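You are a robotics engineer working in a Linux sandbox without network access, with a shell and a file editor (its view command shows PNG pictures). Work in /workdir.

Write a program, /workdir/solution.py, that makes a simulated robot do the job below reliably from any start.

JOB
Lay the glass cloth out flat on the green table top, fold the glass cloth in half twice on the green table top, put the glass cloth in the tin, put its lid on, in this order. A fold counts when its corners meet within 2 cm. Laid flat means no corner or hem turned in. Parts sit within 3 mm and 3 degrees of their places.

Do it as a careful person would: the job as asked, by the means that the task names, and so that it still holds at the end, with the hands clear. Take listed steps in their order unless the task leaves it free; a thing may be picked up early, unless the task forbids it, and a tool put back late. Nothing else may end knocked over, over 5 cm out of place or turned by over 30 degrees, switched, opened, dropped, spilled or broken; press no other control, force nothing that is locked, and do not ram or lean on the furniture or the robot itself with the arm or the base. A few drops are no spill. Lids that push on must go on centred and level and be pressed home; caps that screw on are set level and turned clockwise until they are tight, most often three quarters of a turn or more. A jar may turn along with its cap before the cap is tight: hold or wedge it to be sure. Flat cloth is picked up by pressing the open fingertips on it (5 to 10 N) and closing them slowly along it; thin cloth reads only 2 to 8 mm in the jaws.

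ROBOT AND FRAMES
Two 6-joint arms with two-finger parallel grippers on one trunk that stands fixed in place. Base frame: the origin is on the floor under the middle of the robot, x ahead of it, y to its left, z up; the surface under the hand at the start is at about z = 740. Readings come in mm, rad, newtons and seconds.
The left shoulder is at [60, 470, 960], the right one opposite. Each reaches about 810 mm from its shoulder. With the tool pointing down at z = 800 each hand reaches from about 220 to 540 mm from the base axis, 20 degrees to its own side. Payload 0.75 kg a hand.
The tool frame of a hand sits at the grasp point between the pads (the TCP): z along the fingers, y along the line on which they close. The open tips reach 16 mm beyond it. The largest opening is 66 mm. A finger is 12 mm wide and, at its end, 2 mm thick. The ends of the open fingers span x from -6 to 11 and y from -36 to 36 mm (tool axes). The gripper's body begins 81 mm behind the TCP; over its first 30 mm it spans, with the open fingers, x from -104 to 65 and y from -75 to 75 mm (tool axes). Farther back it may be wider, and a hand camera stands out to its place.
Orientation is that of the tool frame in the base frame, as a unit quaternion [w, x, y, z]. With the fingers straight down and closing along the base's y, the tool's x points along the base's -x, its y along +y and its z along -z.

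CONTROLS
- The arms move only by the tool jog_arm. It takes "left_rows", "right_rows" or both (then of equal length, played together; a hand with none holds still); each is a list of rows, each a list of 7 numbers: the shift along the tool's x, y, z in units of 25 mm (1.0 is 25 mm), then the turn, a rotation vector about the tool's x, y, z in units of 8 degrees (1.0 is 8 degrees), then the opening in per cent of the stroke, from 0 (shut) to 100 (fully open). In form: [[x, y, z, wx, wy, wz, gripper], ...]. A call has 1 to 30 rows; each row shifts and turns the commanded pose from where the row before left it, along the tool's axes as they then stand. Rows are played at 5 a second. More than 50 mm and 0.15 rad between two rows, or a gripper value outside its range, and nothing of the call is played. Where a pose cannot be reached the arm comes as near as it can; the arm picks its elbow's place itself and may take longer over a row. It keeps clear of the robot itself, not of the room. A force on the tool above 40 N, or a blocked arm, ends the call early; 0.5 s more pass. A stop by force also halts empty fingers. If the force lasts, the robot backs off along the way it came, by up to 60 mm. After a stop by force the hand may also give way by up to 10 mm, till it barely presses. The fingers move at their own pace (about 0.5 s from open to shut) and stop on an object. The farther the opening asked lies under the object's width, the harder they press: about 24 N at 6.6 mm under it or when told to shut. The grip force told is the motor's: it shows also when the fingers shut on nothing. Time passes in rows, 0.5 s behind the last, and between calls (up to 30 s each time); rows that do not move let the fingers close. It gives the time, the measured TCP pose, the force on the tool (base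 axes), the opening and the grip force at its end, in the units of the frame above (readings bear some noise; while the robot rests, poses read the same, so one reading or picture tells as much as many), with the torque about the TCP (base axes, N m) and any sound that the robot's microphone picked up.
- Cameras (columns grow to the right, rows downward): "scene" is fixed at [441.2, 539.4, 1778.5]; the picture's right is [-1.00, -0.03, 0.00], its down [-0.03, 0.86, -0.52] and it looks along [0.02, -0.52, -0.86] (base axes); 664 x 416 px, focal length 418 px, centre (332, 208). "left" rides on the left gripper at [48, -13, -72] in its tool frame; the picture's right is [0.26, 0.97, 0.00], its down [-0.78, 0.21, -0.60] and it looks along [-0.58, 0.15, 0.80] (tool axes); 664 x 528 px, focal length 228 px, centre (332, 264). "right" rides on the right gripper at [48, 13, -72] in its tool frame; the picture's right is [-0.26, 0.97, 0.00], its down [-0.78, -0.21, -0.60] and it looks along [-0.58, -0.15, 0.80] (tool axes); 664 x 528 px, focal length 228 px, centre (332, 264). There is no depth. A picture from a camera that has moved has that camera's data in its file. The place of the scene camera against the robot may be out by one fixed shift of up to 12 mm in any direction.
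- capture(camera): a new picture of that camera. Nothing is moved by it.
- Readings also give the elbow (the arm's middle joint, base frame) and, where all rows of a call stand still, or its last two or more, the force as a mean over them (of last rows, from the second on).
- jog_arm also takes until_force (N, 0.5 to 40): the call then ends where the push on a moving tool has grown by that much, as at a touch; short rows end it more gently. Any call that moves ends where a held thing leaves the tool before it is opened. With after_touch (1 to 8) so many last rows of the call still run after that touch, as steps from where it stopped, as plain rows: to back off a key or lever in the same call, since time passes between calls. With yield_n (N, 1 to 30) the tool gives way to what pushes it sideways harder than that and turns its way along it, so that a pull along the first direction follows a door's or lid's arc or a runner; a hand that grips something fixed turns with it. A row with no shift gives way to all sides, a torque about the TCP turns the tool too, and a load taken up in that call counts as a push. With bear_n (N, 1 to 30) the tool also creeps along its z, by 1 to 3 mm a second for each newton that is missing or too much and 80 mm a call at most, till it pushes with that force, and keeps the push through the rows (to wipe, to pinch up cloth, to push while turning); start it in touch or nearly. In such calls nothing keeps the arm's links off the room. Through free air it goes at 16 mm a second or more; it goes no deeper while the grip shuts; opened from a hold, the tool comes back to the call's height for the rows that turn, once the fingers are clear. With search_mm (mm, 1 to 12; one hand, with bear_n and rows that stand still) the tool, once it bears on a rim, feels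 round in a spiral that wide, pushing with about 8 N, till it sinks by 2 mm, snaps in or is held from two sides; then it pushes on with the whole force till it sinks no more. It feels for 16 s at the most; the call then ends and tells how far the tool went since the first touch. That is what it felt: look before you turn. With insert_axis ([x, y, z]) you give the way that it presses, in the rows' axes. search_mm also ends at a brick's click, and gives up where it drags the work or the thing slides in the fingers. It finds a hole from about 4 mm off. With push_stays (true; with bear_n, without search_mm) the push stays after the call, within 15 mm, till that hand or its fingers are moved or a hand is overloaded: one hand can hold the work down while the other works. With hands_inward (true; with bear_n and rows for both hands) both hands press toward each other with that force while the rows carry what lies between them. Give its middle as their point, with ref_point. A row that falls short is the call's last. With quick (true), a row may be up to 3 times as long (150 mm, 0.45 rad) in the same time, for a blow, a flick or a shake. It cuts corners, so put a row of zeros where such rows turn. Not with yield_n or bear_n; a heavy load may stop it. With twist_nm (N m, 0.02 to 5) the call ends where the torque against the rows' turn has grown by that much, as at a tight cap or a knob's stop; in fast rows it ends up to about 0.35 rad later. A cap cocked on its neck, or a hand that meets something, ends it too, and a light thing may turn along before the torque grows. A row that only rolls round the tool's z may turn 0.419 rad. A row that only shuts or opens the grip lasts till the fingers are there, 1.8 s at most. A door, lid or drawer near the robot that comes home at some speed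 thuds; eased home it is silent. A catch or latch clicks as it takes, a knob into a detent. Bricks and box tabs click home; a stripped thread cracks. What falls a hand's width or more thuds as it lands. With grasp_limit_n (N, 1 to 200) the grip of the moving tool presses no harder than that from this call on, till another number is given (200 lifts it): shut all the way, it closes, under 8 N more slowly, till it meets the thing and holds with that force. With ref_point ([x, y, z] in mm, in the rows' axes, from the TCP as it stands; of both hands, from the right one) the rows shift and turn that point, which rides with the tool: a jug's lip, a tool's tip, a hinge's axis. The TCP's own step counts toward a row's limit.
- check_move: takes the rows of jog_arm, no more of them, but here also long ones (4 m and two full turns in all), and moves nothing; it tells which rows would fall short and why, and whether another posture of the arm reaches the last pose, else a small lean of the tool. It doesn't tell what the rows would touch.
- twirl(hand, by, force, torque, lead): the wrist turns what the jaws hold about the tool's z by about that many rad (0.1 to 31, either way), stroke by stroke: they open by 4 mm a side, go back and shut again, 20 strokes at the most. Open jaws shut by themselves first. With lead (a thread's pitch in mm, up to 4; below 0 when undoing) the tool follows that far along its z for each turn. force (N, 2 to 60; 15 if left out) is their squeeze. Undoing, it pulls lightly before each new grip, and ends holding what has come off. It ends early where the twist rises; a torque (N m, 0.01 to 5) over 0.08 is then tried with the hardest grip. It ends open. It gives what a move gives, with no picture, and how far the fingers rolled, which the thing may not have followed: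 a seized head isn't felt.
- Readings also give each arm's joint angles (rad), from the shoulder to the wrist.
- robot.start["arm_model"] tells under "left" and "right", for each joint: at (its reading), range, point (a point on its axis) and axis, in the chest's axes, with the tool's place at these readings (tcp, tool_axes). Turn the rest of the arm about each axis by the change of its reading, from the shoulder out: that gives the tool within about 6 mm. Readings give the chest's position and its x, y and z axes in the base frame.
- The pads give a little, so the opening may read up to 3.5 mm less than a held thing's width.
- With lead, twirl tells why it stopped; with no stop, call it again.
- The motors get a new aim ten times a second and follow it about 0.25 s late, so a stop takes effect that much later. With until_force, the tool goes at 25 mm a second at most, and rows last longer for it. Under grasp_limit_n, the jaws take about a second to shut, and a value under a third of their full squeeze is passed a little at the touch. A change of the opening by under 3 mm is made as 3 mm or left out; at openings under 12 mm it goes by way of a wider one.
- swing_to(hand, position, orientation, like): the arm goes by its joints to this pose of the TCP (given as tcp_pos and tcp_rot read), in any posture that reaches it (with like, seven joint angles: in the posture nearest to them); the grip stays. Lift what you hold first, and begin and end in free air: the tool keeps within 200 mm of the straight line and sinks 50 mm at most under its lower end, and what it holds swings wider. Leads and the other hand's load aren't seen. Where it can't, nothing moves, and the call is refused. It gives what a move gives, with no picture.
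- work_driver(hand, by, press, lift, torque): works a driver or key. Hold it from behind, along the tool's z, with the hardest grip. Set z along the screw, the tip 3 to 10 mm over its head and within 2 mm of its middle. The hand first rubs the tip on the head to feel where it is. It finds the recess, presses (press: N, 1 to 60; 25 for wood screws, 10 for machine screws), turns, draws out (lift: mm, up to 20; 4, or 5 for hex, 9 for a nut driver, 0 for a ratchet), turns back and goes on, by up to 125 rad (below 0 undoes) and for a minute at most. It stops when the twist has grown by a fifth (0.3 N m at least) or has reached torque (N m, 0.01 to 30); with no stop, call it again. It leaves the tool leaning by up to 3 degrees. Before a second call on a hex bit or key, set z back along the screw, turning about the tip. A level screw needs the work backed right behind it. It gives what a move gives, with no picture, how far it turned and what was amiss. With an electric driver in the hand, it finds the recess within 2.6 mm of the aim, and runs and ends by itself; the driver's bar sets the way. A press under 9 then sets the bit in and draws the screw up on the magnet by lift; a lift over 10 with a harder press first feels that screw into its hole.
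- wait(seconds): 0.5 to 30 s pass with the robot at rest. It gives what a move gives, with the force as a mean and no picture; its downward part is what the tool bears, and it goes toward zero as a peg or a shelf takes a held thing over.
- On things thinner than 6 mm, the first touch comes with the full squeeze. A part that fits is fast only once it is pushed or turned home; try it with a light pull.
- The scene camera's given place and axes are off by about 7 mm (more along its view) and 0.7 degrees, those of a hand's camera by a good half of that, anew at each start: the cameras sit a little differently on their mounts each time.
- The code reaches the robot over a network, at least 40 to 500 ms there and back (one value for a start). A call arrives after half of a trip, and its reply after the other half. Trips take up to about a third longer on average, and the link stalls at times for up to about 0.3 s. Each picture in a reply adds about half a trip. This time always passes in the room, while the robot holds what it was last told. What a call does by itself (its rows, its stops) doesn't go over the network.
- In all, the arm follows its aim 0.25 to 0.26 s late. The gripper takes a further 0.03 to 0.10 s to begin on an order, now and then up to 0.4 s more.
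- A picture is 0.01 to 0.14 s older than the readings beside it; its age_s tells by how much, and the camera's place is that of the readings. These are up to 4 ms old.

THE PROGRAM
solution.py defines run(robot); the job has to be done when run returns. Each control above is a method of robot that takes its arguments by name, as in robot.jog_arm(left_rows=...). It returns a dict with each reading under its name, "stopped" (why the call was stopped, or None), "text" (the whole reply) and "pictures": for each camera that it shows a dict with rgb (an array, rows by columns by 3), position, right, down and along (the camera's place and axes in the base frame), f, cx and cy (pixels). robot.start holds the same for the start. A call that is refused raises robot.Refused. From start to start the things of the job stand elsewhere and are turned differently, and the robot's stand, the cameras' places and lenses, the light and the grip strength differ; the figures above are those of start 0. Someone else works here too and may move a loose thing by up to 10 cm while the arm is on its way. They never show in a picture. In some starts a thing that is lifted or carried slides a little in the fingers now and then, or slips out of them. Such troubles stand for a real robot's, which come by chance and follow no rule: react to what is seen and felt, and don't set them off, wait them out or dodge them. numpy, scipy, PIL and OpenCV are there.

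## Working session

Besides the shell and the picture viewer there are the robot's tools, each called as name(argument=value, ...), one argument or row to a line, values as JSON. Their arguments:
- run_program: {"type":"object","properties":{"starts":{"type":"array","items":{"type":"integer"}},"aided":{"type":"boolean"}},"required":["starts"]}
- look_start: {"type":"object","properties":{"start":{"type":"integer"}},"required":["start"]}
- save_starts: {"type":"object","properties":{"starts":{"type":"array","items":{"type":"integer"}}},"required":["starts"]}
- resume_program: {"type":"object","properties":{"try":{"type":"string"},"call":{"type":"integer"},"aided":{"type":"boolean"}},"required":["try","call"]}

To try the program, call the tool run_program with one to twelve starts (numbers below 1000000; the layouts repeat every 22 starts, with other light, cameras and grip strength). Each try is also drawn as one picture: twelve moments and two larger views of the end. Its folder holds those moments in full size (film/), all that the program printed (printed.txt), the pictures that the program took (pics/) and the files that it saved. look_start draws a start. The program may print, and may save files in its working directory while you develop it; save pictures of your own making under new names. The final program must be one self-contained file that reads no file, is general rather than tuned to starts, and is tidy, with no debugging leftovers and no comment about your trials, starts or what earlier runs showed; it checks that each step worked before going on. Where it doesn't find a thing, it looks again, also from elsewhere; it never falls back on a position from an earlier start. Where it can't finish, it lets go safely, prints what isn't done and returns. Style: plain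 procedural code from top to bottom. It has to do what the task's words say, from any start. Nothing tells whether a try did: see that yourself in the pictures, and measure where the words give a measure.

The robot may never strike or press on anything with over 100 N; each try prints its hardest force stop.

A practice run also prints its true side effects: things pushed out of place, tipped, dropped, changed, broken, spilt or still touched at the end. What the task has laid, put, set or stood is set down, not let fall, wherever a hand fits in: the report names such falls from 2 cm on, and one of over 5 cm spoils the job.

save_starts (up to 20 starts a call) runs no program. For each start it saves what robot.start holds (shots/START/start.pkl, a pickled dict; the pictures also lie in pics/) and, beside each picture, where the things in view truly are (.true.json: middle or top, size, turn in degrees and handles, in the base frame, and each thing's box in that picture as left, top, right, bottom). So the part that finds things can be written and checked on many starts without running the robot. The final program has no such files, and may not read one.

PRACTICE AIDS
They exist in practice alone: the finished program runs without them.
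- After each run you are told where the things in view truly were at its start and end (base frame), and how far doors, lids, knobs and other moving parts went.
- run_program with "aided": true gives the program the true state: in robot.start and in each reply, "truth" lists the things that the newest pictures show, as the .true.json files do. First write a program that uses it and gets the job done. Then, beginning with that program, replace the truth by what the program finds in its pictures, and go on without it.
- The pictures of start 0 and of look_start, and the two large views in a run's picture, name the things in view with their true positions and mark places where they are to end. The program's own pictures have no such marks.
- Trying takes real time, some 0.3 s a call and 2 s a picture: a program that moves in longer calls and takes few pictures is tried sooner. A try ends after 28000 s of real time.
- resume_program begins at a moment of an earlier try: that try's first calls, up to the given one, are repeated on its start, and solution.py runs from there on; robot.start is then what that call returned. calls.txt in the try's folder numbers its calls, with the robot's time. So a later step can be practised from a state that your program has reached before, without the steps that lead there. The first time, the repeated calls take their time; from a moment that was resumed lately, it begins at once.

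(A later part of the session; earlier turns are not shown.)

```bash
cd /workdir && cat dev/parts/p5*
```

```text
# ---------------------------------------------------------------- handling the cloth

NEAR_HEM = 258.0
SWEEP = 10.0
CARRYING_ANGLES = np.mgrid[-120:121:10, -40:81:5, -40:41:10].reshape(3, -1)
CARRYING_AXES = tool_axes(*CARRYING_ANGLES)
# By what is pinched: its layers, the opening, the outer fingertip's inset and the least inset of the fingers' middle.
PINCHES = {"corner": (1, 32.0, -3.0, 9.0), "sheet": (1, 43.0, 0.0, 12.0),
           "strip": (2, 44.0, 0.0, 17.0), "pad": (4, 44.0, 0.0, 29.0)}


def survey(centre=None):
    """Look at the whole cloth with both hands; returns its plan."""
    for attempt in range(4):
        if centre is None:
            if attempt:
                park(HANDS)
            view = table_view([snap("scene")], state["top"].mean(axis=0), 510, 3.0)
            if view["outline"] is None or view["area"] < 0.08 * CLOTH ** 2:
                continue
            centre = view["centre"]
        travel({hand: viewpoint(hand, at(centre + [0, SIDE[hand] * 125], TABLE), 370,
                                heading=-SIDE[hand] * 90, low=15) for hand in HANDS})
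        view = table_view([snap(camera) for camera in HANDS + ("scene",)], centre, 330, 1.5)
        true_cloth("survey")  #D
        if view["outline"] is None or view["area"] < 0.12 * CLOTH ** 2:
            centre = None
        elif np.linalg.norm(view["centre"] - centre) > 70 and attempt < 3:
            centre = view["centre"]
        else:
            return view
    raise Unfinished("the cloth is nowhere to be seen")


def spot_at(place, inward, edges, kind, care=1.0, **more):
    """How to pinch the cloth at a place on its outline, inside the edges that have these inward bearings.

    The fingers close along the last edge; care tells how much that matters.
    """
    layers, opening, margin, inset = PINCHES[kind]
    return dict(more, place=place, inward=inward, edges=np.array([direction(edge) for edge in edges]),
                heading=edges[-1], layers=layers, care=care, opening=opening, margin=margin, inset=inset)


def corner_spot(corner, toward, kind="corner", **options):
    """A spot in a corner, with the fingers closing along that edge which runs nearer to the bearing toward."""
    inward = corner["inward"]
    turn = np.copysign(45, wrapped(toward - inward))
    return dict(corner, **spot_at(corner["place"], inward, [inward + turn, inward - turn], kind, **options))


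def hem_spots(left, right, **options):
    """The spots at which the hands take a hem by its corners."""
    run = bearing(left["place"] - right["place"])
    return {"left": corner_spot(left, run + 180, **options), "right": corner_spot(right, run, **options)}


def pinch_place(spot, axes=None):
    """The place between the open fingertips."""
    closing = direction(spot["heading"] + 90 if axes is None else bearing(axes[:, 1]))
    insets = np.maximum(spot["margin"] + spot["opening"] / 2 * np.abs(spot["edges"] @ closing), spot["inset"])
    return spot["place"] + insets @ spot["edges"]


def plan_pinch(spots):
    """The tool axes with which the hands can pinch their spots together and their cost, or None."""
    turn, tilt = (grid.ravel() for grid in np.meshgrid(np.arange(-180, 180, 5), np.arange(-20, 41, 4)))
    tips, ways = {}, {}
    for hand, spot in spots.items():
        tips[hand] = at(pinch_place(spot), TABLE)
        heading = spot["heading"] + turn
        costs = (tilt ** 2 / 30 + 0.3 * np.abs(tilt)
                 + spot["care"] * np.abs(wrapped(turn, 180))
                 + 0.15 * np.maximum(np.abs(wrapped(heading - azimuth(hand, tips[hand]))) - 75, 0))
        ways[hand] = postures(hand, tips[hand], tool_axes(heading, tilt), costs, 12)
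    return keep_apart(tips, ways)


def over(spot, axes):
    return at(pinch_place(spot, axes), TABLE + 75) - at(axes[:, 2], 0) * 60, axes, STROKE


def to_middle_line(view, spot, place):
    """The step along a spot's edge from a place on it to the cloth's middle line, which runs beside a stripe.

    It is nil for spots that are not meant to lie on that line.
    """
    if "stripe" not in spot:
        return np.zeros(2)
    steps = np.arange(-21, 21.1, 0.5)[:, None] * spot["stripe"]
    profile = gaussian_filter1d(redness(view, place + STRIPE / 2 * spot["stripe"] + steps, spot["inward"]), 5)
    note("stripe", steps[np.argmax(profile)] @ spot["stripe"], 100 * profile.max(), 100 * np.median(profile))  #D
    return steps[np.argmax(profile)] * (profile.max() > np.median(profile) + 0.02)


def spot_below(hand, spot):
    """Find the corner or edge of a spot again from close by. Returns the spot as seen, or None."""
    view, inward = table_view([snap(hand)], spot["place"], 110, 0.7), direction(spot["inward"])
    costs = [(distance(c["place"], spot["place"]) + 0.3 * c["angles"][:2].mean()
              + 0.3 * abs(wrapped(c["inward"] - spot["inward"])), k, c)
             for k, c in enumerate(corners_of(view, widest=160))
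             if distance(c["place"], spot["place"]) < 40 and abs(wrapped(c["inward"] - spot["inward"])) < 60]
    draw("hover" + hand[0], view, [spot["place"]], [(c["place"], c["place"] + 20 * direction(c["inward"])) for _, _, c in sorted(costs)[:1]])  #D
    note("corner", hand, spot["place"], costs and min(costs)[2])  #D
    if costs and len(spot["edges"]) == 2:
        return dict(spot, place=min(costs)[2]["place"])
    if view["outline"] is None or not view["seen"].any():
        return None
    offsets = view["outline"][view["seen"]] - spot["place"]
    nearest = offsets[np.argmin(np.linalg.norm(offsets, axis=1))]
    place = spot["place"] + nearest @ inward * inward
    return dict(spot, place=place + to_middle_line(view, spot, place)) if np.linalg.norm(nearest) < 18 else None


def holds_cloth(hand):
    return 0.35 < grip_width(hand) < 14


def upward_force(hand):
    return state["readings"].get(hand + "_mean force", state["readings"][hand + "_force"])[2]


def press(places, floor=TABLE):
    """Lower the fingertips from just over a floor until they push on it.

    An arm gives way both up and outward, so its aim sinks and draws in alike.
    """
    free = {hand: upward_force(hand) for hand in places}
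    out = {hand: place - state["shoulder"][hand][:2] for hand, place in places.items()}
    spring = {hand: (np.linalg.norm(out[hand]) / 430) ** 2 for hand in places}
    depths = {hand: 5 * spring[hand] - 1 for hand in places}
    for _ in range(4):
        move({hand: (at(places[hand] - 0.6 * (depths[hand] + 2) * unit(out[hand]), floor - depths[hand]), None, None)
              for hand in places}, speed=50, rest=3)
        weak = [hand for hand in places if upward_force(hand) - free[hand] < 5]
        note("pressed", {hand: (pose_of(hand)[0] - at(place, TABLE), upward_force(hand) - free[hand]) for hand, place in places.items()})  #D
        if not weak:
            break
        depths.update({hand: depths[hand] + 2 + 2 * spring[hand] for hand in weak})


def close_slowly(spots):
    """Close the fingers a little with each row, so that the cloth rises between them.

    Two hands draw together meanwhile, lest their inner fingers tug at the cloth between them.
    Returns by how much.
    """
    tips, drift = {hand: aim_of(hand)[0] for hand in spots}, {}
    for hand, spot in spots.items():
        closing = at(direction(bearing(aim_of(hand)[1][:, 1])), 0)
        toward = unit(tips.get(OTHER[hand], tips[hand]) - tips[hand])
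        drift[hand] = (spot["opening"] / 2 - 2) * (closing @ toward) * closing - UP
    for _ in range(2):
        if follow({hand: [(tips[hand] + share * drift[hand], None, min(spot["opening"] * (1 - share) + 24 * share, state["opening"][hand] * STROKE / 100))
                          for share in np.linspace(0, 1, 6)[1:]] for hand, spot in spots.items()}):
            break
    move({hand: (None, None, 14) for hand in spots})
    set_grip(spots, 0)
    return drift


def pinch(spots, axes):
    """Press the open fingertips on the cloth and close them.

    A first descent shows how far the arms trail; the second comes the same way and allows for it.
    """
    def descend(places, **options):
        follow({hand: [(at(place + 9 * direction(azimuth(hand, place) + 90), TABLE + 42),
                        axes[hand], spots[hand]["opening"]), (at(place, TABLE + 24), None, None),
                       (at(place, TABLE + 11 + 2 * spots[hand]["layers"]), None, None)]
                for hand, place in places.items()}, speed=130, **options)

    aims = {hand: pinch_place(spot, axes[hand]) for hand, spot in spots.items()}
    descend(aims)
    places = {hand: 2 * aim - pose_of(hand)[0][:2] for hand, aim in aims.items()}
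    astray = dict(places)
    for _ in range(4):
        descend(astray, rest=3)
        note("landing", {hand: pose_of(hand)[0] - at(aim, TABLE) for hand, aim in aims.items()})  #D
        press(astray)
        for hand in list(astray):
            spot, shot = spots[hand], snap(hand)
            state["pinched at"][hand] = tip = pose_of(hand)[0][:2]
            miss = to_middle_line(table_view([shot], tip, 70, 0.7), spot, tip - spot["inset"] * spot["edges"][-1])
            if np.linalg.norm(miss) < 2.6:
                del astray[hand]
            else:
                astray[hand] = places[hand] = places[hand] + 0.8 * miss
        if not astray:
            break
    drift = close_slowly(spots)
    note("closed", {hand: (pose_of(hand)[0] - at(aim, TABLE), grip_width(hand), wrapped(heading_of(axes[hand]) - spots[hand]["heading"], 180)) for hand, aim in aims.items()})  #D
    move({hand: (at(place + drift[hand][:2], TABLE + 12), None, None) for hand, place in places.items()}, speed=60)


def take(spots):
    """Look closely at spots and pinch them. Returns whether all are held."""
    axes, _ = plan_pinch(spots) or (None, None)
    if not axes or not travel({hand: over(spots[hand], axes[hand]) for hand in spots}, height=865.0):
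        return False
    seen = {hand: spot_below(hand, spot) for hand, spot in spots.items()}
    if not all(seen.values()):
        state["failed"] += [spots[hand]["place"] for hand in spots if not seen[hand]]
        return False
    spots = seen
    if not all(within_reach(hand, at(pinch_place(spot, axes[hand]), TABLE), axes[hand])
               for hand, spot in spots.items()):
        axes, _ = plan_pinch(spots) or (None, None)
        if not axes:
            return False
    pinch(spots, axes)
    for _ in range(2):
        empty = [hand for hand in spots if not holds_cloth(hand)]
        if not empty:
            break
        note("EMPTY", empty)  #D
        move({hand: over(spots[hand], axes[hand]) for hand in empty})
        for hand in empty:
            spot = spot_below(hand, spots[hand]) or spots[hand]
            spots[hand] = dict(spot, opening=min(spot["opening"] + 6, STROKE), inset=spot["inset"] + 4)
        pinch({hand: spots[hand] for hand in empty}, axes)
    if all(holds_cloth(hand) for hand in spots):
        state["failed"] = []
        return True
    state["failed"] += [spots[hand]["place"] for hand in spots if not holds_cloth(hand)]
    let_go(spots)
    return False


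def draw_up(hands, floor=TABLE):
    """Raise the open fingers out of the cloth, and part the hands if they are close."""
    tips = {hand: at(aim_of(hand)[0], floor + 90) for hand in hands}
    room = {hand: 40 * unit(tips[hand] - tips.get(OTHER[hand], tips[hand])) for hand in hands}
    follow({hand: [(drawn_in(hand, tip, aim_of(hand)[1]), None, None)
                   for tip in (tips[hand] - 40 * UP, tips[hand] + room[hand] * (hands_apart() < 220))]
            for hand in hands}, speed=150)


def let_go(hands, floor=TABLE, opening=42):
    """Open the fingers just over a floor and draw them up."""
    move({hand: (at(aim_of(hand)[0], floor + 4 + 17 * abs(aim_of(hand)[1][2, 1])), None, None)
          for hand in hands}, speed=100)
    set_grip(hands, opening)
    draw_up(hands, floor)


def unpinch(outward, opening):
    """Press the held pleats on the table and draw them out flat, each toward its hand's outward way."""
    places = {hand: aim_of(hand)[0][:2] for hand in outward}
    move({hand: (at(place, TABLE + 12), None, None) for hand, place in places.items()}, speed=100, rest=3)
    press(places)
    tips = {hand: aim_of(hand)[0] for hand in outward}
    follow({hand: [(tips[hand] + at(share * (opening / 2 + SWEEP) * way, 0), None, 13 + share * (opening - 10))
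                   for share in np.linspace(0, 1, 7)[1:]] for hand, way in outward.items()}, rest=2)
    draw_up(outward)


def sweep_out():
    """Let go of a hem and brush its corners outward."""
    tips = {hand: aim_of(hand)[0][:2] for hand in HANDS}
    move({hand: (at(tips[hand], TABLE + 3), None, None) for hand in HANDS}, speed=100)
    set_grip(HANDS, 24)
    move({hand: (at(tips[hand] + 38 * unit(tips[hand] - tips[OTHER[hand]]), TABLE + 8), None, None)
          for hand in HANDS}, speed=70)
    draw_up(HANDS)


def slide(start, shift, turn=0.0, floor=TABLE):
    """Press the open fingertips on the cloth at start, then slide and turn it on the floor."""
    shares = np.linspace(0, 1, 7)
    for hand in sorted(HANDS, key=lambda hand: -SIDE[hand] * (start[1] + shift[1] / 2)):
        headings = azimuth(hand, start) + (shares - 0.5) * turn
        tilts = [least_tilt(hand, at(start + share * shift, floor), heading, margin=8)
                 for share, heading in zip(shares, headings)]
        if None not in tilts:
            park([OTHER[hand]])
            travel({hand: (at(start, floor + 90), tool_axes(headings[0], max(tilts)), 60)})
            move({hand: (at(start, floor + 24), None, None)}, speed=100, rest=3)
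            press({hand: start}, floor + 4)
            follow({hand: [(aim_of(hand)[0] + at(share * shift, 0), tool_axes(heading, max(tilts)), None)
                           for share, heading in zip(shares, headings)]}, speed=60, rest=1)
            draw_up([hand], floor)
            return
    raise Unfinished("the cloth is out of reach")


def plan_carry(stations, start=None, upright=True):
    """Paths through stations (tips by hand) that twist the held cloth least, and their cost.

    The hands stand upright if they can, or else keep their tilt. Stations out of reach
    are left out; the cost is then endless.
    """
    def run_of(tips):
        return bearing(tips["left"] - tips["right"]) if len(tips) == 2 else 0.0

    poses = dict(start or {hand: aim_of(hand) for hand in stations[0]})
    paths, total = {hand: [] for hand in poses}, 0.0
    first_run = run_of({hand: tip for hand, (tip, _) in poses.items()})
    grip = {hand: heading_of(axes) - first_run for hand, (_, axes) in poses.items()}
    tilts = {hand: 0.0 if upright else np.degrees(np.arcsin(axes[2, 0])) for hand, (_, axes) in poses.items()}
    for tips in stations:
        ways = {}
        for hand, (last_tip, last_axes) in poses.items():
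            wanted = grip[hand] + run_of(tips)
            candidates = about_z(wanted) @ CARRYING_AXES
            weights = [0.35, 0, 0.25 if tips[hand][2] > TABLE + 45 else 2.0]
            costs = (0.4 * angle_between(candidates, tool_axes(wanted, tilts[hand])) + weights @ np.abs(CARRYING_ANGLES)
                     + 0.25 * angle_between(candidates, last_axes))
            unwinding = np.abs(wrist_roll(hand, tips[hand], candidates) - wrist_roll(hand, last_tip, last_axes))
            ways[hand] = postures(hand, tips[hand], candidates, np.where(unwinding < 130, costs, np.inf))
        plan = keep_apart(tips, ways)
        total += plan[1] if plan else np.inf
        if plan:
            for hand in poses:
                poses[hand] = tips[hand], plan[0][hand]
                paths[hand].append((*poses[hand], None))
    return paths, total


def carry(stations, speed, **options):
    """Take the held cloth through stations. Returns whether it is still held."""
    paths, _ = plan_carry(stations, **options)
    if all(paths.values()):
        follow(paths, speed)
    return all(holds_cloth(hand) for hand in paths)


def dragging(ends, back, drop, floor=TABLE):
    """Stations on which cloth that hangs down by drop is dragged out from ends + back to ends."""
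    return [{hand: at(end[:2] + share * np.asarray(back), floor + 7 + rise * drop)
             for hand, end in ends.items()} for share, rise in
            ((1.0, 1.11), (0.98, 1.02), (0.75, 0.82), (0.5, 0.55), (0.25, 0.24), (0.1, 0.07), (0.03, 0.01), (0, 0))]


def abreast(x, z, span):
    """Tips for both hands holding a hem crosswise, z over the table."""
    return {hand: np.array([x, state["middle"] + SIDE[hand] * span / 2, TABLE + z]) for hand in HANDS}


def hands_apart():
    return np.linalg.norm(pose_of("left")[0] - pose_of("right")[0])


# ---------------------------------------------------------------- laying it flat

def lies_flat(view, leeway):
    """Whether the cloth is a full square with straight hems and all its corners out."""
    corners = view["area"] > 0.9 * CLOTH ** 2 and rectangle(view, 0)
    note("flat?", corners and [np.array([c[k] for c in corners]) for k in ("side", "missing", "bend")])  #D
    return (bool(corners) and view["area"] > (1.015 - 0.004 * leeway) * CLOTH ** 2
            and all(corner["side"] > CLOTH - 5 - leeway and corner["missing"] < 11 + leeway
                    and corner["bend"] < 7 + leeway for corner in corners))


def bluntness(corner):
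    return np.maximum(corner["angles"] - 95, 0).mean()


def failures_at(corner):
    """A cost for each time that pinching has failed there."""
    return 20 * sum(distance(corner["place"], place) < 25 for place in state["failed"])


def likely_hems(view, luck):
    """The pairs of corners that most likely end one hem, the best first.

    In a heap the corners nearest the robot lie free. After the cloth has been laid,
    the corners that hung down (far: 1, near: -1) are cleaner than those that were held.
    """
    corners, around = corners_of(view), len(view["outline"])
    heaped = view["area"] < 0.45 * CLOTH ** 2
    for corner in corners:
        ahead = corner["place"][0] - view["centre"][0]
        corner["doubt"] = luck() + failures_at(corner) + (
            0.5 * bluntness(corner) + 0.4 * ahead if heaped else bluntness(corner) - 0.025 * ahead * state["hung"])
    options = []
    for left in corners:
        for right in corners:
            gap = left["place"] - right["place"]
            apart = abs(wrapped(left["index"] - right["index"], around)) / around
            askew = abs(wrapped(bearing(gap) - 90))
            if 60 < np.linalg.norm(gap) < CLOTH + 25 and askew < 115:
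                options.append((left["doubt"] + right["doubt"] + 0.2 * askew
                                + 200 * max(abs(apart - 0.24) - 0.06, 0),
                                hem_spots(left, right, care=0.3 if heaped else 1.0)))
    options.sort(key=lambda option: option[0])
    note("options", [(o[0], o[1]["left"]["place"], o[1]["right"]["place"]) for o in options[:3]])  #D
    draw("survey", view, [c["place"] for c in corners], [(o[1]["left"]["place"], o[1]["right"]["place"]) for o in options[:1]])  #D
    return [hem for _, hem in options[:5]]


def length_of(hem):
    return np.linalg.norm(hem["left"]["place"] - hem["right"]["place"])


def pull_corner(pulls):
    """Do the cheapest of the pulls (cost, corner, where to) that a hand can."""
    for _, corner, end in sorted(pulls, key=lambda pull: pull[0] + failures_at(pull[1])):
        if (end[0] < NEAR_HEM + 55 or square_distance(end, state["tin"]) < TIN_HALF + 35
                or square_distance(end, state["lid"]) < LID_HALF + 25):
            continue
        spot, stations = corner_spot(corner, corner["inward"], care=0.1), [at(end, TABLE + 20)]
        for hand in sorted(HANDS, key=lambda hand: -SIDE[hand] * (corner["place"][1] + end[1])):
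            plan = plan_pinch({hand: spot})
            if plan and plan_carry([{hand: stations[0]}], {hand: over(spot, plan[0][hand])[:2]})[1] < np.inf:
                note("pull", hand, corner["place"], end)  #D
                park([OTHER[hand]])
                if take({hand: spot}):
                    carry([{hand: tip} for tip in [aim_of(hand)[0] + 35 * UP] + stations], 120)
                    let_go([hand])
                return
    raise Unfinished("the cloth is out of reach")


def part_corners(view, hem):
    """Draw one end of a hem away from the other, so that there is room for both hands."""
    pulls = []
    for hand, corner in hem.items():
        for angle in range(0, 360, 20):
            for length in (90, 130):
                end = corner["place"] + length * direction(angle)
                gain = (np.linalg.norm(end - hem[OTHER[hand]]["place"])
                        + 0.3 * np.linalg.norm(end - view["centre"]))
                remote = np.linalg.norm(end - [360.0, state["middle"] / 2])
                pulls.append((bluntness(corner) - gain + 0.3 * remote, corner, end))
    pull_corner(pulls)


def fetch_cloth(view, luck):
    """Draw the cloth by one corner toward where both hands reach it."""
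    way = np.array([410.0, state["middle"] / 2]) - view["centre"]
    way = way if np.linalg.norm(way) > 40 else 90 * direction(180 + 10 * luck())
    pull_corner([(0.3 * bluntness(corner) - (corner["place"] - view["centre"]) @ unit(way) + luck(),
                  corner, np.maximum(corner["place"] + way + 25 * unit(way), [NEAR_HEM + 60, -np.inf]))
                 for corner in corners_of(view, widest=165)])


def stretch_hem():
    """Lift the cloth clear of the table and part the hands until its hem is just taut.

    Returns how far apart they are then, or None if the cloth slips out.
    """
    tips = {hand: aim_of(hand)[0] for hand in HANDS}
    span = min(hands_apart() - 8, CLOTH - 75)
    middle = (tips["left"] + tips["right"]) / 2
    lifted = {hand: middle + span / 2 * unit(tips[hand] - middle) + 80 * UP for hand in HANDS}
    held = carry([lifted, abreast(440, 200, span), abreast(440, 400, span)], 220)
    while held and span < CLOTH + 40:
        span += 24 if span < CLOTH - 100 else 12
        held = carry([abreast(440, 400, span)], 120)
        note("span", span, hands_apart(), span - hands_apart())  #D
        if held and span - hands_apart() > 14:
            return hands_apart() + 2
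    return span if held else None


def lay_out(span, inward, short):
    """Drag the hanging cloth onto the table, toward the robot or away from it, and let go.

    Laid short, its far hem ends up nearer the robot. Returns about where its centre lies.
    """
    near = NEAR_HEM + 10
    if inward:
        runs = [(x, near) for x in range(520 if short else 700, 400, -20)]
    else:
        runs = [(NEAR_HEM - 12, x) for x in range(610, 400, -15)]
    for start, end in runs:
        stations = dragging(abreast(end, 0, span), [start - end, 0], CLOTH - 10)
        if plan_carry([stations[0], stations[-1]])[1] < 260:
            break
    note("lay", start, end)  #D
    if not carry(stations[:1], 200):
        return set_down()
    true_cloth("hang", True)  #D
    if carry(stations[1:], 200):
        if PINCHES["corner"][2] < 0:
            sweep_out()
        else:
            unpinch({hand: direction(SIDE[hand] * 90) for hand in HANDS}, PINCHES["corner"][1])
    else:
        let_go(HANDS)
    return np.array([end + (1 if inward else -1) * min(abs(start - end), CLOTH) / 2, state["middle"]])


def set_down():
    """After a slip, put back what a hand has barely lifted, or drag it out so that its corners come to show."""
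    note("SLIPPED", {hand: (pose_of(hand)[0], grip_width(hand)) for hand in HANDS})  #D
    holding = [hand for hand in HANDS if holds_cloth(hand)]
    if len(holding) != 1:
        return let_go(holding) if holding else None
    hand, empty = holding[0], OTHER[holding[0]]
    tip, axes = aim_of(empty)
    move({empty: (drawn_in(empty, tip + [0, 60 * SIDE[empty], 60], axes), None, STROKE)})
    if aim_of(hand)[0][2] < TABLE + 170:
        carry([{hand: at(state["pinched at"][hand], TABLE + 20)}], 120)
    else:
        park([empty])
        end = {hand: np.array([NEAR_HEM + 45, state["middle"] + 20 * SIDE[hand]])}
        carry(dragging(end, [330, 0], 1.25 * CLOTH), 200)
    let_go([hand])


def spread(view, luck):
    """One step toward a flat cloth: hang it by a hem and drag it out, or draw it to where that can be done.

    Returns about where it lies then, or None.
    """
    hems, centre = likely_hems(view, luck), view["centre"]
    hem = next((hem for hem in hems if plan_pinch(hem)), None)
    opened, may_pull = view["area"] > 0.6 * CLOTH ** 2, state["pulls"] < 2
    if hems and length_of(hems[0]) < 150 and abs(centre[1] - state["middle"] / 2) < 170 and may_pull:
        part_corners(view, hems[0])
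        state["pulls"] += 1
    elif hem is None or not opened and hem is not hems[0] and may_pull:
        fetch_cloth(view, luck)
        centre, state["hung"], state["pulls"] = None, 0, state["pulls"] + 1
    elif take(hem):
        run = hem["left"]["place"] - hem["right"]["place"]
        inward = not opened or (centre - hem["right"]["place"]) @ [run[1], -run[0]] > 0
        span = stretch_hem()
        centre = lay_out(span, inward, hem is not hems[0]) if span else set_down()
        state["hung"], state["pulls"] = 1 if inward else -1, 0
    return centre
```

```bash
cd /workdir && cat dev/parts/p6* && cat dev/parts/p9* && cat dev/x18.py
```

```text
# ---------------------------------------------------------------- folding

FOLD_END = 320.0
TRAIL = [0.0]


def middle_spots(view, corners, kind):
    """The spots at which the hands take the cloth on the line that halves its length.

    That line runs beside a stripe, on the side toward the end whose hem is red.
    """
    near_left, near_right, far_right, far_left = (corner["place"] for corner in corners)
    left, right = (near_left + far_left) / 2, (near_right + far_right) / 2
    along = unit(far_left + far_right - near_left - near_right)
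    across = bearing(along) + 90
    ends = [(near_right + 0.25 * (near_left - near_right), 1), (far_right + 0.25 * (far_left - far_right), -1)]
    near, far = (redness(view, end + way * np.arange(-2.0, 16.0)[:, None] * along, across).sum() for end, way in ends)
    note("ends", near, far)  #D
    stripe = along if near > far else -along
    return {"left": spot_at(left, across + 180, [across + 180], kind, care=5.0, stripe=stripe),
            "right": spot_at(right, across, [across], kind, care=5.0, stripe=stripe)}


def holding(centre, turn, span, z):
    """Tips for both hands holding a line of cloth, turned from crosswise by turn, z over the table."""
    return {hand: at(centre + SIDE[hand] * span / 2 * direction(turn + 90), TABLE + z) for hand in HANDS}


def lay_double(end, turn):
    """Lift the pinched cloth until its halves hang together and drag it out toward the robot.

    It goes on a curve that ends with the crease at end, turned by turn. Returns whether it is still held.
    """
    left, right = (aim_of(hand)[0][:2] for hand in HANDS)
    middle, lie, span = (left + right) / 2, bearing(left - right) - 90, hands_apart()
    true_cloth("taken", True); note("grips", [grip_width(hand) for hand in HANDS], span); [snap(hand) for hand in HANDS]  #D
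    trail = TRAIL[0]
    to_go, heights = np.array([(195 + trail, 205), (190 + trail, 185), (160 + trail, 150), (150, 140),
                               (105, 100), (53, 50), (21, 19), (6, 9), (0, 7)]).T
    length = to_go[0] + span / 2 * np.radians(abs(turn))
    start = end + length * direction(turn / 2)
    lifting = [holding(middle, lie, span, z) for z in (40, 120, 205)]
    lifting += [holding(middle + share * (start - middle), (1 - share) * lie, span, 205) for share in (0.33, 0.67, 1)]
    laying = [holding(end + share * length * direction(turn * (1 - share / 2)), turn * (1 - share), span, z)
              for share, z in zip(to_go / to_go[0], heights)]
    note("lay double", laying[0], end, turn, span, trail)  #D
    held = carry(lifting, 120, upright=False)
    pairs("HANG"); note("grips", [grip_width(hand) for hand in HANDS]); [snap(hand) for hand in HANDS]  #D
    held = held and carry(laying[1:], 140, upright=False)
    pairs("LAID")  #D
    return held


def plan_folds():
    """For each fold: where its crease ends up and how far that is turned from crosswise.

    The strip lies askew, so that both hands get at its middle; the pad lies where the right hand gets at it.
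    """
    edge = beside_tin()
    turn = 22.0 if state["middle"] > -20 else -22.0
    strip = max(edge + 175, 40.0) if turn > 0 else -40.0
    return (np.array([FOLD_END, strip]), turn), (np.array([FOLD_END, max(edge + 130, -50.0)]), 0.0)


def centre_of(lay):
    return lay[0] + (CLOTH / 4 - 5) * direction(lay[1])


def fold(spots, lay):
    """Lift the cloth by its middle line and lay it double. Returns about where it lies then, or None."""
    if not take(spots):
        return None
    if not lay_double(*lay):
        return set_down()
    let_go(HANDS)
    return centre_of(lay)


def folded_corners(view, angle, length):
    """The corners of the cloth if it is half as wide as when flat and that long, else None.

    It is such a rectangle only if its layers lie on each other.
    """
    corners = rectangle(view, angle)
    note("folded?", corners and [np.array([c[k] for c in corners]) for k in ("side", "missing", "bend")])  #D
    if corners and all(abs(corner["side"] - side) < 22 and corner["missing"] < 24
                       for corner, side in zip(corners, (CLOTH / 2, length) * 2)):
        return corners
    return None

# ---------------------------------------------------------------- the job

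STEPS = ("laying the cloth flat", "folding it twice", "putting it in the tin", "putting the lid on")
ROUNDS = 18


def begin(robot):
    start = robot.start
    state.clear()
    state.update({"robot": robot, "readings": start, "sightings": [], "table colour": {}, "adrift": set(),
                  "pinched at": {}, "failed": [], "hung": 0, "pulls": 0, "done": 0,
                  "offsets": {camera: np.zeros(6) for camera in ("scene",) + HANDS},
                  "mount": {hand: np.zeros(3) for hand in HANDS},
                  "mounts seen": {hand: [] for hand in HANDS}})
    state["shoulder"] = {hand: np.add(start["chest position"], start["arm_model"][hand]["point"][1])
                         for hand in HANDS}
    state["aim"] = {hand: read_pose(hand) for hand in HANDS}
    state["opening"] = {hand: 100.0 for hand in HANDS}
    for hand in HANDS:
        prepare(hand, start["pictures"][hand])


def lay_fold_and_stow():
    """Look at the cloth and do what comes next for it, until it lies folded in the tin."""
    generator = np.random.default_rng(0)
    centre, folds, spreads, lie = None, 0, 0, 0.0
    first, second = plan_folds()
    for _ in range(ROUNDS):
        view = survey(centre)
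        note("ROUND", folds, spreads, "area", view["area"] / CLOTH ** 2); draw("round", view); pairs("NOW"); dump_state("r%d" % _); out_of_time()  #D
        pad = folds == 2 and folded_corners(view, lie, CLOTH / 2)
        strip = folds > 0 and folded_corners(view, first[1] - np.sign(first[1]) * 90, CLOTH)
        flat = lies_flat(view, max(spreads - 3, 0)) and rectangle(view, 0)
        spots = (strip or flat) and middle_spots(view, strip or flat, "strip" if strip else "sheet")
        centre = None
        if pad:
            state["done"], spine = 2, spine_spot(pad)
            measure_tin(state["tin"])
            lie, centre = runway()
            if distance(view["centre"], centre) > 30 or abs(lie - spine["inward"]) > 12:
                slide(view["centre"], centre - view["centre"], lie - spine["inward"])
            elif draw_into_tin(spine) and lies_in_tin():
                return
        elif spots and plan_pinch(spots):
            centre = fold(spots, second if strip else first)
            folds, lie, state["done"] = 2 if strip else 1, 0.0, 1
        elif strip:
            note("SLIDE", view["centre"], centre_of(first))  #D
            slide(view["centre"], centre_of(first) - view["centre"])
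        else:
            centre = spread(view, lambda: generator.normal(0, 0.7 * spreads))
            folds, spreads, state["done"] = 0, spreads + 1, 0
    raise Unfinished("the cloth does not come to lie as it should")


def let_go_safely():
    """Lower what the hands still hold until it rests, and open them."""
    for hand in HANDS:
        if state["opening"][hand] == 0:
            rest = KNOB_TOP - 22 if holds_knob(hand) else TABLE + 10
            move({hand: (at(aim_of(hand)[0], rest), None, None)}, speed=100, until_force=20)
            set_grip([hand], STROKE)
            move({hand: (aim_of(hand)[0] + 80 * UP, None, None)})


def run(robot):
    begin(robot)
    try:
        make_room()
        lay_fold_and_stow()
        state["done"] = 3
        put_lid_on()
    except (Unfinished, robot.Refused) as trouble:
        print("Not done: %s (%s)." % (", ".join(STEPS[state["done"]:]), trouble))
        note("UNFINISHED", trouble)  #D
        let_go_safely()
    park(HANDS)
    pairs("FINAL"); true_thing("tin"); true_thing("tin lid")  #D
_run=run
def run(robot):
    s=start_no(); _D['limit']=640
    k=[0,1,2,3,4,5,7,9,10,13,16,18].index(s)
    if k%2: PINCHES['corner']=(1,43.,7.3,9.)
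    TRAIL[0]=70.*((k//2)%2)
    note('SETUP',PINCHES['corner'],TRAIL)
    _run(robot)
```

```bash
cd /workdir && cat dev/parts/p2* dev/parts/p3*
```

```text
# ---------------------------------------------------------------- pictures

def colour_classes(shot):
    """Sort the pixels into green table, blue tinware and white or red cloth."""
    smooth = cv2.GaussianBlur(shot["rgb"].astype(np.float32), (0, 0), 0.7)
    log = np.log(smooth + 6)
    green = log[..., 1] - (log[..., 0] + log[..., 2]) / 2
    blue = log[..., 2] - log[..., 0]
    table = (green > 0.14) & (smooth[..., 1] > 70)
    if shot["camera"] not in state["table colour"] or table.mean() > 0.2:
        state["table colour"][shot["camera"]] = [
            np.median(channel[table]) for channel in (green, blue, smooth[..., 1])]
    green0, blue0, light = state["table colour"][shot["camera"]]
    shot["smooth"], shot["light"] = smooth, light
    shot["green"] = (green > green0 - 0.11) & (smooth[..., 1] > 0.2 * light)
    shot["blue"] = ~shot["green"] & (blue > blue0 + 0.14) & (smooth[..., 2] > 0.12 * light)
    shot["white"] = ~shot["green"] & (blue < blue0 + 0.06) & (smooth.max(axis=2) > 0.55 * light)
    red = log[..., 0] - log[..., 1]
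    shot["red"] = np.clip(red - np.median(red[shot["white"]]) if shot["white"].any() else red, 0, 0.5)


def prepare(camera, picture):
    shot = {"camera": camera, "rgb": picture["rgb"], "f": picture["f"],
            "centre": np.array([picture["cx"], picture["cy"]], float),
            "position": np.array(picture["position"], float),
            "axes": np.array([picture[k] for k in ("right", "down", "along")], float).T}
    colour_classes(shot)
    if camera in HANDS:
        shot["tcp"], shot["tool"] = read_pose(camera)
        shot["lines"] = joint_lines(camera, shot["tcp"], shot["tool"])
        if grip_width(camera) > 60:
            measure_mount(shot)
    return shot


def snap(camera):
    reply = state["robot"].capture(camera=camera)
    record(camera, reply)  #D
    return prepare(camera, reply["pictures"][camera])


def camera_pose(shot):
    """The calibrated place and axes of the camera that took the picture."""
    camera = shot["camera"]
    offsets = state["offsets"][camera]
    if camera == "scene":
        turn = cv2.Rodrigues(np.radians(offsets[3:]))[0]
        return shot["position"] + offsets[:3], turn @ shot["axes"]
    turn, shift = misalignment(shot["lines"], offsets)
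    position = shot["position"] + shot["tool"] @ state["mount"][camera]
    return turn @ position + shift, turn @ shot["axes"]


def project(shot, points, camera=None):
    position, axes = camera or camera_pose(shot)
    seen = (points - position) @ axes
    return seen[..., :2] / np.maximum(seen[..., 2:], 1.0) * shot["f"] + shot["centre"]


def on_plane(shot, pixels, z):
    """Where the rays through these pixels meet the level plane at height z."""
    position, axes = camera_pose(shot)
    flat = (np.atleast_2d(pixels) - shot["centre"]) / shot["f"]
    rays = np.c_[flat, np.ones(len(flat))] @ axes.T
    return position[:2] + rays[:, :2] * (z - position[2]) / np.minimum(rays[:, 2:], -0.05)


def measure_mount(shot):
    """Learn how the camera sits on its hand from the open fingertips in the picture."""
    hand = shot["camera"]
    half = grip_width(hand) / 2 + 0.5
    tips = shot["tcp"] + np.array([[8.6, half, 16.7], [8.6, -half, 16.7]]) @ shot["tool"].T

    def seen_with(mount):
        return project(shot, tips, (shot["position"] + shot["tool"] @ mount, shot["axes"]))

    nominal, found = seen_with(np.zeros(3)), []
    for pixel, opposite in zip(nominal, nominal[::-1]):
        left, top = (pixel - 32).astype(int)
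        window = shot["smooth"][top:top + 65, left:left + 65].max(axis=2)
        dark, bright = np.percentile(window, [6, 65])
        if dark > 0.6 * bright:
            return
        rows, cols = np.nonzero(largest_blob(window < (dark + bright) / 2))
        end = np.argmax(0.6 * np.sign(opposite[0] - pixel[0]) * cols - rows)
        if min(cols[end], rows[end], 64 - cols[end]) < 3:
            return
        found.append([left + cols[end] + 0.5, top + rows[end] + 0.5])
    fit = least_squares(lambda mount: (seen_with(mount) - found).ravel(), np.zeros(3))
    if np.abs(fit.fun).max() < 2 and np.linalg.norm(fit.x) < 14:
        state["mounts seen"][hand].append(fit.x)
        state["mount"][hand] = np.median(state["mounts seen"][hand], axis=0)


def largest_blob(mask):
    count, labels, stats, _ = cv2.connectedComponentsWithStats(mask.astype(np.uint8))
    return labels == 1 + np.argmax(stats[1:, 4]) if count > 1 else mask


def outlines(mask):
    found, _ = cv2.findContours(mask.astype(np.uint8), cv2.RETR_EXTERNAL, cv2.CHAIN_APPROX_NONE)
    return sorted((c[:, 0] for c in found), key=cv2.contourArea, reverse=True)


def viewpoint(hand, target, standoff, heading=None, low=0):
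    """A pose from which the hand's camera sees the target clear of the fingers."""
    headings = [azimuth(hand, target)] if heading is None else [heading, azimuth(hand, target)]
    for heading in headings:
        for tilt in range(low, 66, 3):
            axes = tool_axes(heading, tilt)
            lens = target - standoff * axes @ unit([-0.085, 0.0, 1.0])
            tip = lens + axes @ (TIP - [48.0, 0.0, -72.0])
            if within_reach(hand, tip, axes):
                return tip, axes, STROKE
    raise Unfinished("a place is too far off to look at")


# ---------------------------------------------------------------- tin and lid

def solid(kind, place, lift=0.0):
    """Corners of the tin or of the lid's plate, standing at place (x, y, yaw)."""
    if kind == "tin":
        quarter, levels = [(TIN_HALF - 4.5, TIN_HALF), (TIN_HALF, TIN_HALF - 4.5)], (TABLE, TIN_RIM)
    else:
        quarter, levels = [(LID_HALF, LID_HALF)], (LID_PLATE - 2, LID_PLATE + 0.5)
    corners = np.array([[sx * x, sy * y, z + lift] for x, y in quarter
                        for sx in (1, -1) for sy in (1, -1) for z in levels])
    return corners @ about_z(place[2]).T + at(place, 0)


def hull_distance(corners, pixels):
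    """Signed distance of each pixel from the convex outline of the corners."""
    hull = corners[cv2.convexHull(corners.astype(np.float32), returnPoints=False)[:, 0]]
    sides = np.roll(hull, -1, axis=0) - hull
    normals = np.c_[sides[:, 1], -sides[:, 0]] / np.linalg.norm(sides, axis=1)[:, None]
    return (pixels @ normals.T - (normals * hull).sum(axis=1)).max(axis=1)


def blue_edge(shot, outline):
    """The parts of a blue blob's outline that border on the table, to a fraction of a pixel."""
    along = np.roll(outline, -4, axis=0) - np.roll(outline, 4, axis=0)
    normals = np.c_[-along[:, 1], along[:, 0]] / (np.linalg.norm(along, axis=1)[:, None] + 1e-9)
    probes = outline[:, None] + np.arange(-3, 4.1, 0.5)[:, None] * normals[:, None]
    rows, cols = probes[..., 1], probes[..., 0]
    blueness = shot["smooth"][..., 2] - shot["smooth"][..., 1]
    profile = map_coordinates(blueness, [rows, cols], order=1, mode="nearest")
    inner, outer = profile[:, :2].mean(axis=1), profile[:, -2:].mean(axis=1)
    on_table = map_coordinates(shot["green"].astype(np.uint8), [rows[:, -1], cols[:, -1]], order=0)
    share = np.clip((profile - outer[:, None]) / (inner - outer + 1e-6)[:, None], 0, 1)
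    edge = outline + (share.sum(axis=1) * 0.5 - 3.25)[:, None] * normals + 0.5
    return edge[(on_table > 0) & (inner - outer > 15)]


def blue_blobs(shot):
    """The outlines of all blue things in the picture, and their edges against the table."""
    blobs = [c for c in outlines(shot["blue"]) if cv2.contourArea(c) > 150]
    return blobs, np.vstack([np.zeros((0, 2))] + [blue_edge(shot, c) for c in blobs])


def shows_knob(shot, place):
    """Whether there is something dark where the knob of a lid at this place would be."""
    def brightness(radius, heights):
        probes = np.array([at(place[:2] + radius * direction(angle), z)
                           for angle in range(0, 360, 30) for z in heights])
        return map_coordinates(shot["smooth"][..., 2], project(shot, probes).T[::-1] - 0.5, order=1)

    note("knob", shot["camera"], place, np.percentile(brightness(6, (756, 764, 772)), 30) / np.median(brightness(45, [751])))  #D
    return np.percentile(brightness(6, (756, 764, 772)), 30) < 0.8 * np.median(brightness(45, [751]))


def find(shot, kind, near=None, lift=0.0):
    """Fit the tin or the lid, raised by lift, to the picture. Returns (place, edge pixels) or None."""
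    top = lift + (TIN_RIM if kind == "tin" else LID_PLATE)
    blobs, edges = blue_blobs(shot)
    best = None
    for blob in blobs[:4]:
        spread = on_plane(shot, blob, top).astype(np.float32)
        middle, size, yaw = cv2.minAreaRect(spread)
        starts = [np.array([*middle, yaw])] if 120 < max(size) < 400 else []
        if near is not None and np.median(square_distance(spread, near)) < 170:
            starts.append(np.array(near, float))
        for place in starts:
            for reach in (190, 165):
                edge = edges[square_distance(on_plane(shot, edges, top), place) < reach]
                if len(edge) < 60:
                    break
                edge = edge[::len(edge) // 150 + 1]
                fit = least_squares(lambda p: hull_distance(project(shot, solid(kind, p, lift)), edge),
                                    place, loss="soft_l1", f_scale=0.5)
                place = fit.x
            else:
                scale = np.linalg.norm(camera_pose(shot)[0] - at(place, top)) / shot["f"]
                misfit = np.percentile(np.abs(fit.fun), 70) * scale
                local = (on_plane(shot, edge, top) - place[:2]) @ about_z(place[2])[:2, :2]
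                sure = 0.1 < np.mean(np.abs(local[:, 0]) > np.abs(local[:, 1])) < 0.9
                if near is None:
                    likely = shows_knob(shot, place) == (kind == "lid")
                else:
                    likely = np.linalg.norm(place[:2] - near[:2]) < 150
                if sure and likely and misfit < 18 and (best is None or misfit < best[0]):
                    best = (misfit, place, edge[np.abs(fit.fun) * scale < 3 * misfit + 3])
    note("find", shot["camera"], kind, best and best[:2], best and len(best[2]))  #D
    return best and best[1:]


def calibrate():
    """Fit the scene camera's pose and the joints' offsets to all sightings of tin and lid.

    A sighting is a thing at rest with its edges in pictures from several cameras.
    """
    sightings, cameras = state["sightings"], ("scene",) + HANDS
    spread = np.array([7, 7, 8, 0.45, 0.45, 0.45] + [1.5, 0.6, 0.6, 3.5, 2.5, 4.0] * 2)
    working = {}
    for hand in HANDS:
        tcp = at(state["shoulder"][hand][:2] + 500 * direction(-SIDE[hand] * 40), TABLE + 20)
        working[hand] = tcp, joint_lines(hand, tcp, tool_axes(0))

    def misfits(values):
        state["offsets"].update(zip(cameras, values[:18].reshape(3, 6)))
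        terms = [0.3 * values[:18] / spread]
        for hand, (tcp, lines) in working.items():
            turn, shift = misalignment(lines, state["offsets"][hand])
            terms.append(0.3 * (turn @ tcp + shift - tcp) / 4.0)
        for sighting, place in zip(sightings, values[18:].reshape(-1, 3)):
            sighting["place"] = place
            for shot, edge in sighting["views"]:
                error = hull_distance(project(shot, solid(sighting["kind"], place)), edge)
                terms.append(error / (1 + error ** 2) ** 0.25 * np.sqrt(25 / len(edge)))
        return np.concatenate(terms)

    first = np.concatenate([state["offsets"][c] for c in cameras] + [s["place"] for s in sightings])
    fit = least_squares(misfits, first, max_nfev=25)
    misfits(fit.x)
    note("calibrated", state["offsets"], state["mount"], [s["place"] for s in sightings], fit.cost)  #D


def find_table(shot):
    """The green top's extent: least and greatest x and y."""
    green = cv2.morphologyEx(shot["green"].astype(np.uint8), cv2.MORPH_OPEN, np.ones((5, 5)))
    rim = on_plane(shot, outlines(green)[0] + 0.5, TABLE)
    return np.percentile(rim, [3, 97], axis=0)


# ---------------------------------------------------------------- seeing the cloth

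def table_view(shots, centre, half, cell, z=TABLE + 2):
    """A plan of the table about centre, each cell from the picture that sees it best.

    It holds the cloth's outline in steps of 1 mm, counter-clockwise, for each point
    of it whether bare table is seen beside it, and how red the cloth is in each cell.
    """
    steps = np.arange(-half, half + cell / 2, cell)
    grid = np.dstack(np.meshgrid(centre[0] + steps, centre[1] + steps, [z]))
    best, share, red = np.zeros((3,) + grid.shape[:2])
    picture = np.zeros(grid.shape, np.uint8)  #D
    for shot in shots:
        pixels = (project(shot, grid) - 0.5).astype(np.float32)
        tinware = cv2.morphologyEx(shot["blue"].astype(np.uint8), cv2.MORPH_OPEN, np.ones((7, 7)))
        masks = shot["white"], shot["green"] | (tinware > 0)
        known = cv2.morphologyEx((masks[0] | masks[1]).astype(np.uint8), cv2.MORPH_OPEN, np.ones((3, 3)))
        white, green = (cv2.remap((mask * known).astype(np.float32), pixels, None, cv2.INTER_LINEAR)
                        for mask in masks)
        ray = camera_pose(shot)[0] - grid
        merit = (white + green > 0.8) * ray[..., 2] ** 2 / np.linalg.norm(ray, axis=2) ** 3
        picture[(merit > best) | (best == 0)] = cv2.remap(shot["rgb"], pixels, None, cv2.INTER_LINEAR)[(merit > best) | (best == 0)]  #D
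        share = np.where(merit > best, white / (white + green + 1e-6), share)
        red = np.where(merit > best, cv2.remap(shot["red"], pixels, None, cv2.INTER_LINEAR), red)
        best = np.maximum(best, merit)
    on_top = np.all((grid[..., :2] > state["top"][0] + 4) & (grid[..., :2] < state["top"][1] + 3), axis=2)
    view = {"origin": grid[0, 0, :2], "cell": cell, "known": (best > 0) & on_top, "outline": None}
    view["rgb"] = picture  #D
    cloth = (view["known"] & (share > 0.5)).astype(np.uint8)
    bare = (view["known"] & (share <= 0.5)).astype(np.uint8)
    view["cloth"], view["red"] = cloth.astype(float), cloth * red
    size = 2 * int(1 + 4 / cell) + 1
    cloth = cv2.morphologyEx(cloth, cv2.MORPH_CLOSE, np.ones((size, size))) & (1 - bare)
    blobs = outlines(cloth)
    if not blobs or cv2.contourArea(blobs[0]) * cell ** 2 < 400:
        return view
    ring = blobs[0][::-1]
    seen = cv2.dilate(bare, np.ones((size + 4, size + 4)))[ring[:, 1], ring[:, 0]]
    ring = gaussian_filter1d(view["origin"] + cell * ring, 0.8, axis=0, mode="wrap")
    arc = np.r_[0, np.cumsum(np.linalg.norm(np.diff(ring, axis=0), axis=1))]
    even = np.arange(0.0, arc[-1])
    view["outline"] = np.c_[np.interp(even, arc, ring[:, 0]), np.interp(even, arc, ring[:, 1])]
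    view["seen"] = np.interp(even, arc, seen) > 0.5
    moments = cv2.moments(view["outline"].astype(np.float32))
    view["area"] = moments["m00"]
    view["centre"] = np.array([moments["m10"], moments["m01"]]) / moments["m00"]
    return view


def opening_angles(outline, span):
    """The inner angle at each point of an outline, between the points span mm either side."""
    ahead = np.roll(outline, -span, axis=0) - outline
    behind = np.roll(outline, span, axis=0) - outline
    angles = (bearing(behind.T) - bearing(ahead.T)) % 360
    return angles, bearing(ahead.T) + angles / 2


def corners_of(view, widest=150):
    """The pointed places of the cloth's outline."""
    outline = view["outline"]
    if outline is None:
        return []
    fine, _ = opening_angles(outline, 14)
    middle, inward = opening_angles(outline, 30)
    coarse, _ = opening_angles(outline, 60)
    pointed = (fine + middle) / 2
    corners = []
    for index in np.argsort(pointed):
        if pointed[index] > widest:
            break
        around = np.arange(index - 22, index + 23) % len(outline)
        if pointed[index] <= pointed[around].min() and view["seen"][around[10:-10]].mean() > 0.8:
            corners.append({"place": outline[index], "inward": inward[index], "index": index,
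                            "angles": np.array([fine[index], middle[index], coarse[index]])})
    return corners


def redness(view, starts, inward):
    """How red the cloth is, on average, along a line from each of the starts toward that bearing."""
    points = starts[:, None] + np.arange(6.0, 56.0)[:, None] * direction(inward)
    cells = ((points - view["origin"]) / view["cell"]).T[::-1]
    red, cloth = (map_coordinates(view[key], cells, order=1).sum(axis=0) for key in ("red", "cloth"))
    return red / np.maximum(cloth, 20)


def rectangle(view, angle):
    """The corners of a rectangle of cloth whose far side lies toward about that bearing.

    They are the near left, near right, far right and far left one, each where two sides
    would meet. A corner tells how far the cloth falls short of it and how bent the side after it is.
    """
    outline = view["outline"]
    angle += wrapped(cv2.minAreaRect(outline.astype(np.float32))[2] - angle, 90)
    ends = [np.argmax(outline @ direction(angle + turn)) for turn in (135, 225, 315, 45)]
    lines, bends = [], []
    for first, last in zip(ends, np.roll(ends, -1)):
        side = np.roll(outline, -first, axis=0)[:(last - first) % len(outline)]
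        if len(side) < 60:
            return None
        side = side[len(side) // 7:-(len(side) // 7)]
        normal = np.linalg.svd(side - side.mean(axis=0), full_matrices=False)[2][1]
        lines.append(np.r_[normal, side.mean(axis=0) @ normal])
        bends.append(np.abs(side @ normal - lines[-1][2]).max())
    meeting = np.stack([np.roll(lines, 1, axis=0), lines], axis=1)
    if np.abs(np.linalg.det(meeting[..., :2])).min() < 0.7:
        return None
    places = np.linalg.solve(meeting[..., :2], meeting[..., 2:])[..., 0]
    ahead = np.roll(places, -1, axis=0) - places
    inward = unit(ahead) - np.roll(unit(ahead), 1, axis=0)
    return [{"place": place, "inward": bearing(way), "side": np.linalg.norm(side), "bend": bend,
             "missing": -cv2.pointPolygonTest(outline.astype(np.float32), place.tolist(), True)}
            for place, way, side, bend in zip(places, inward, ahead, bends)]
```

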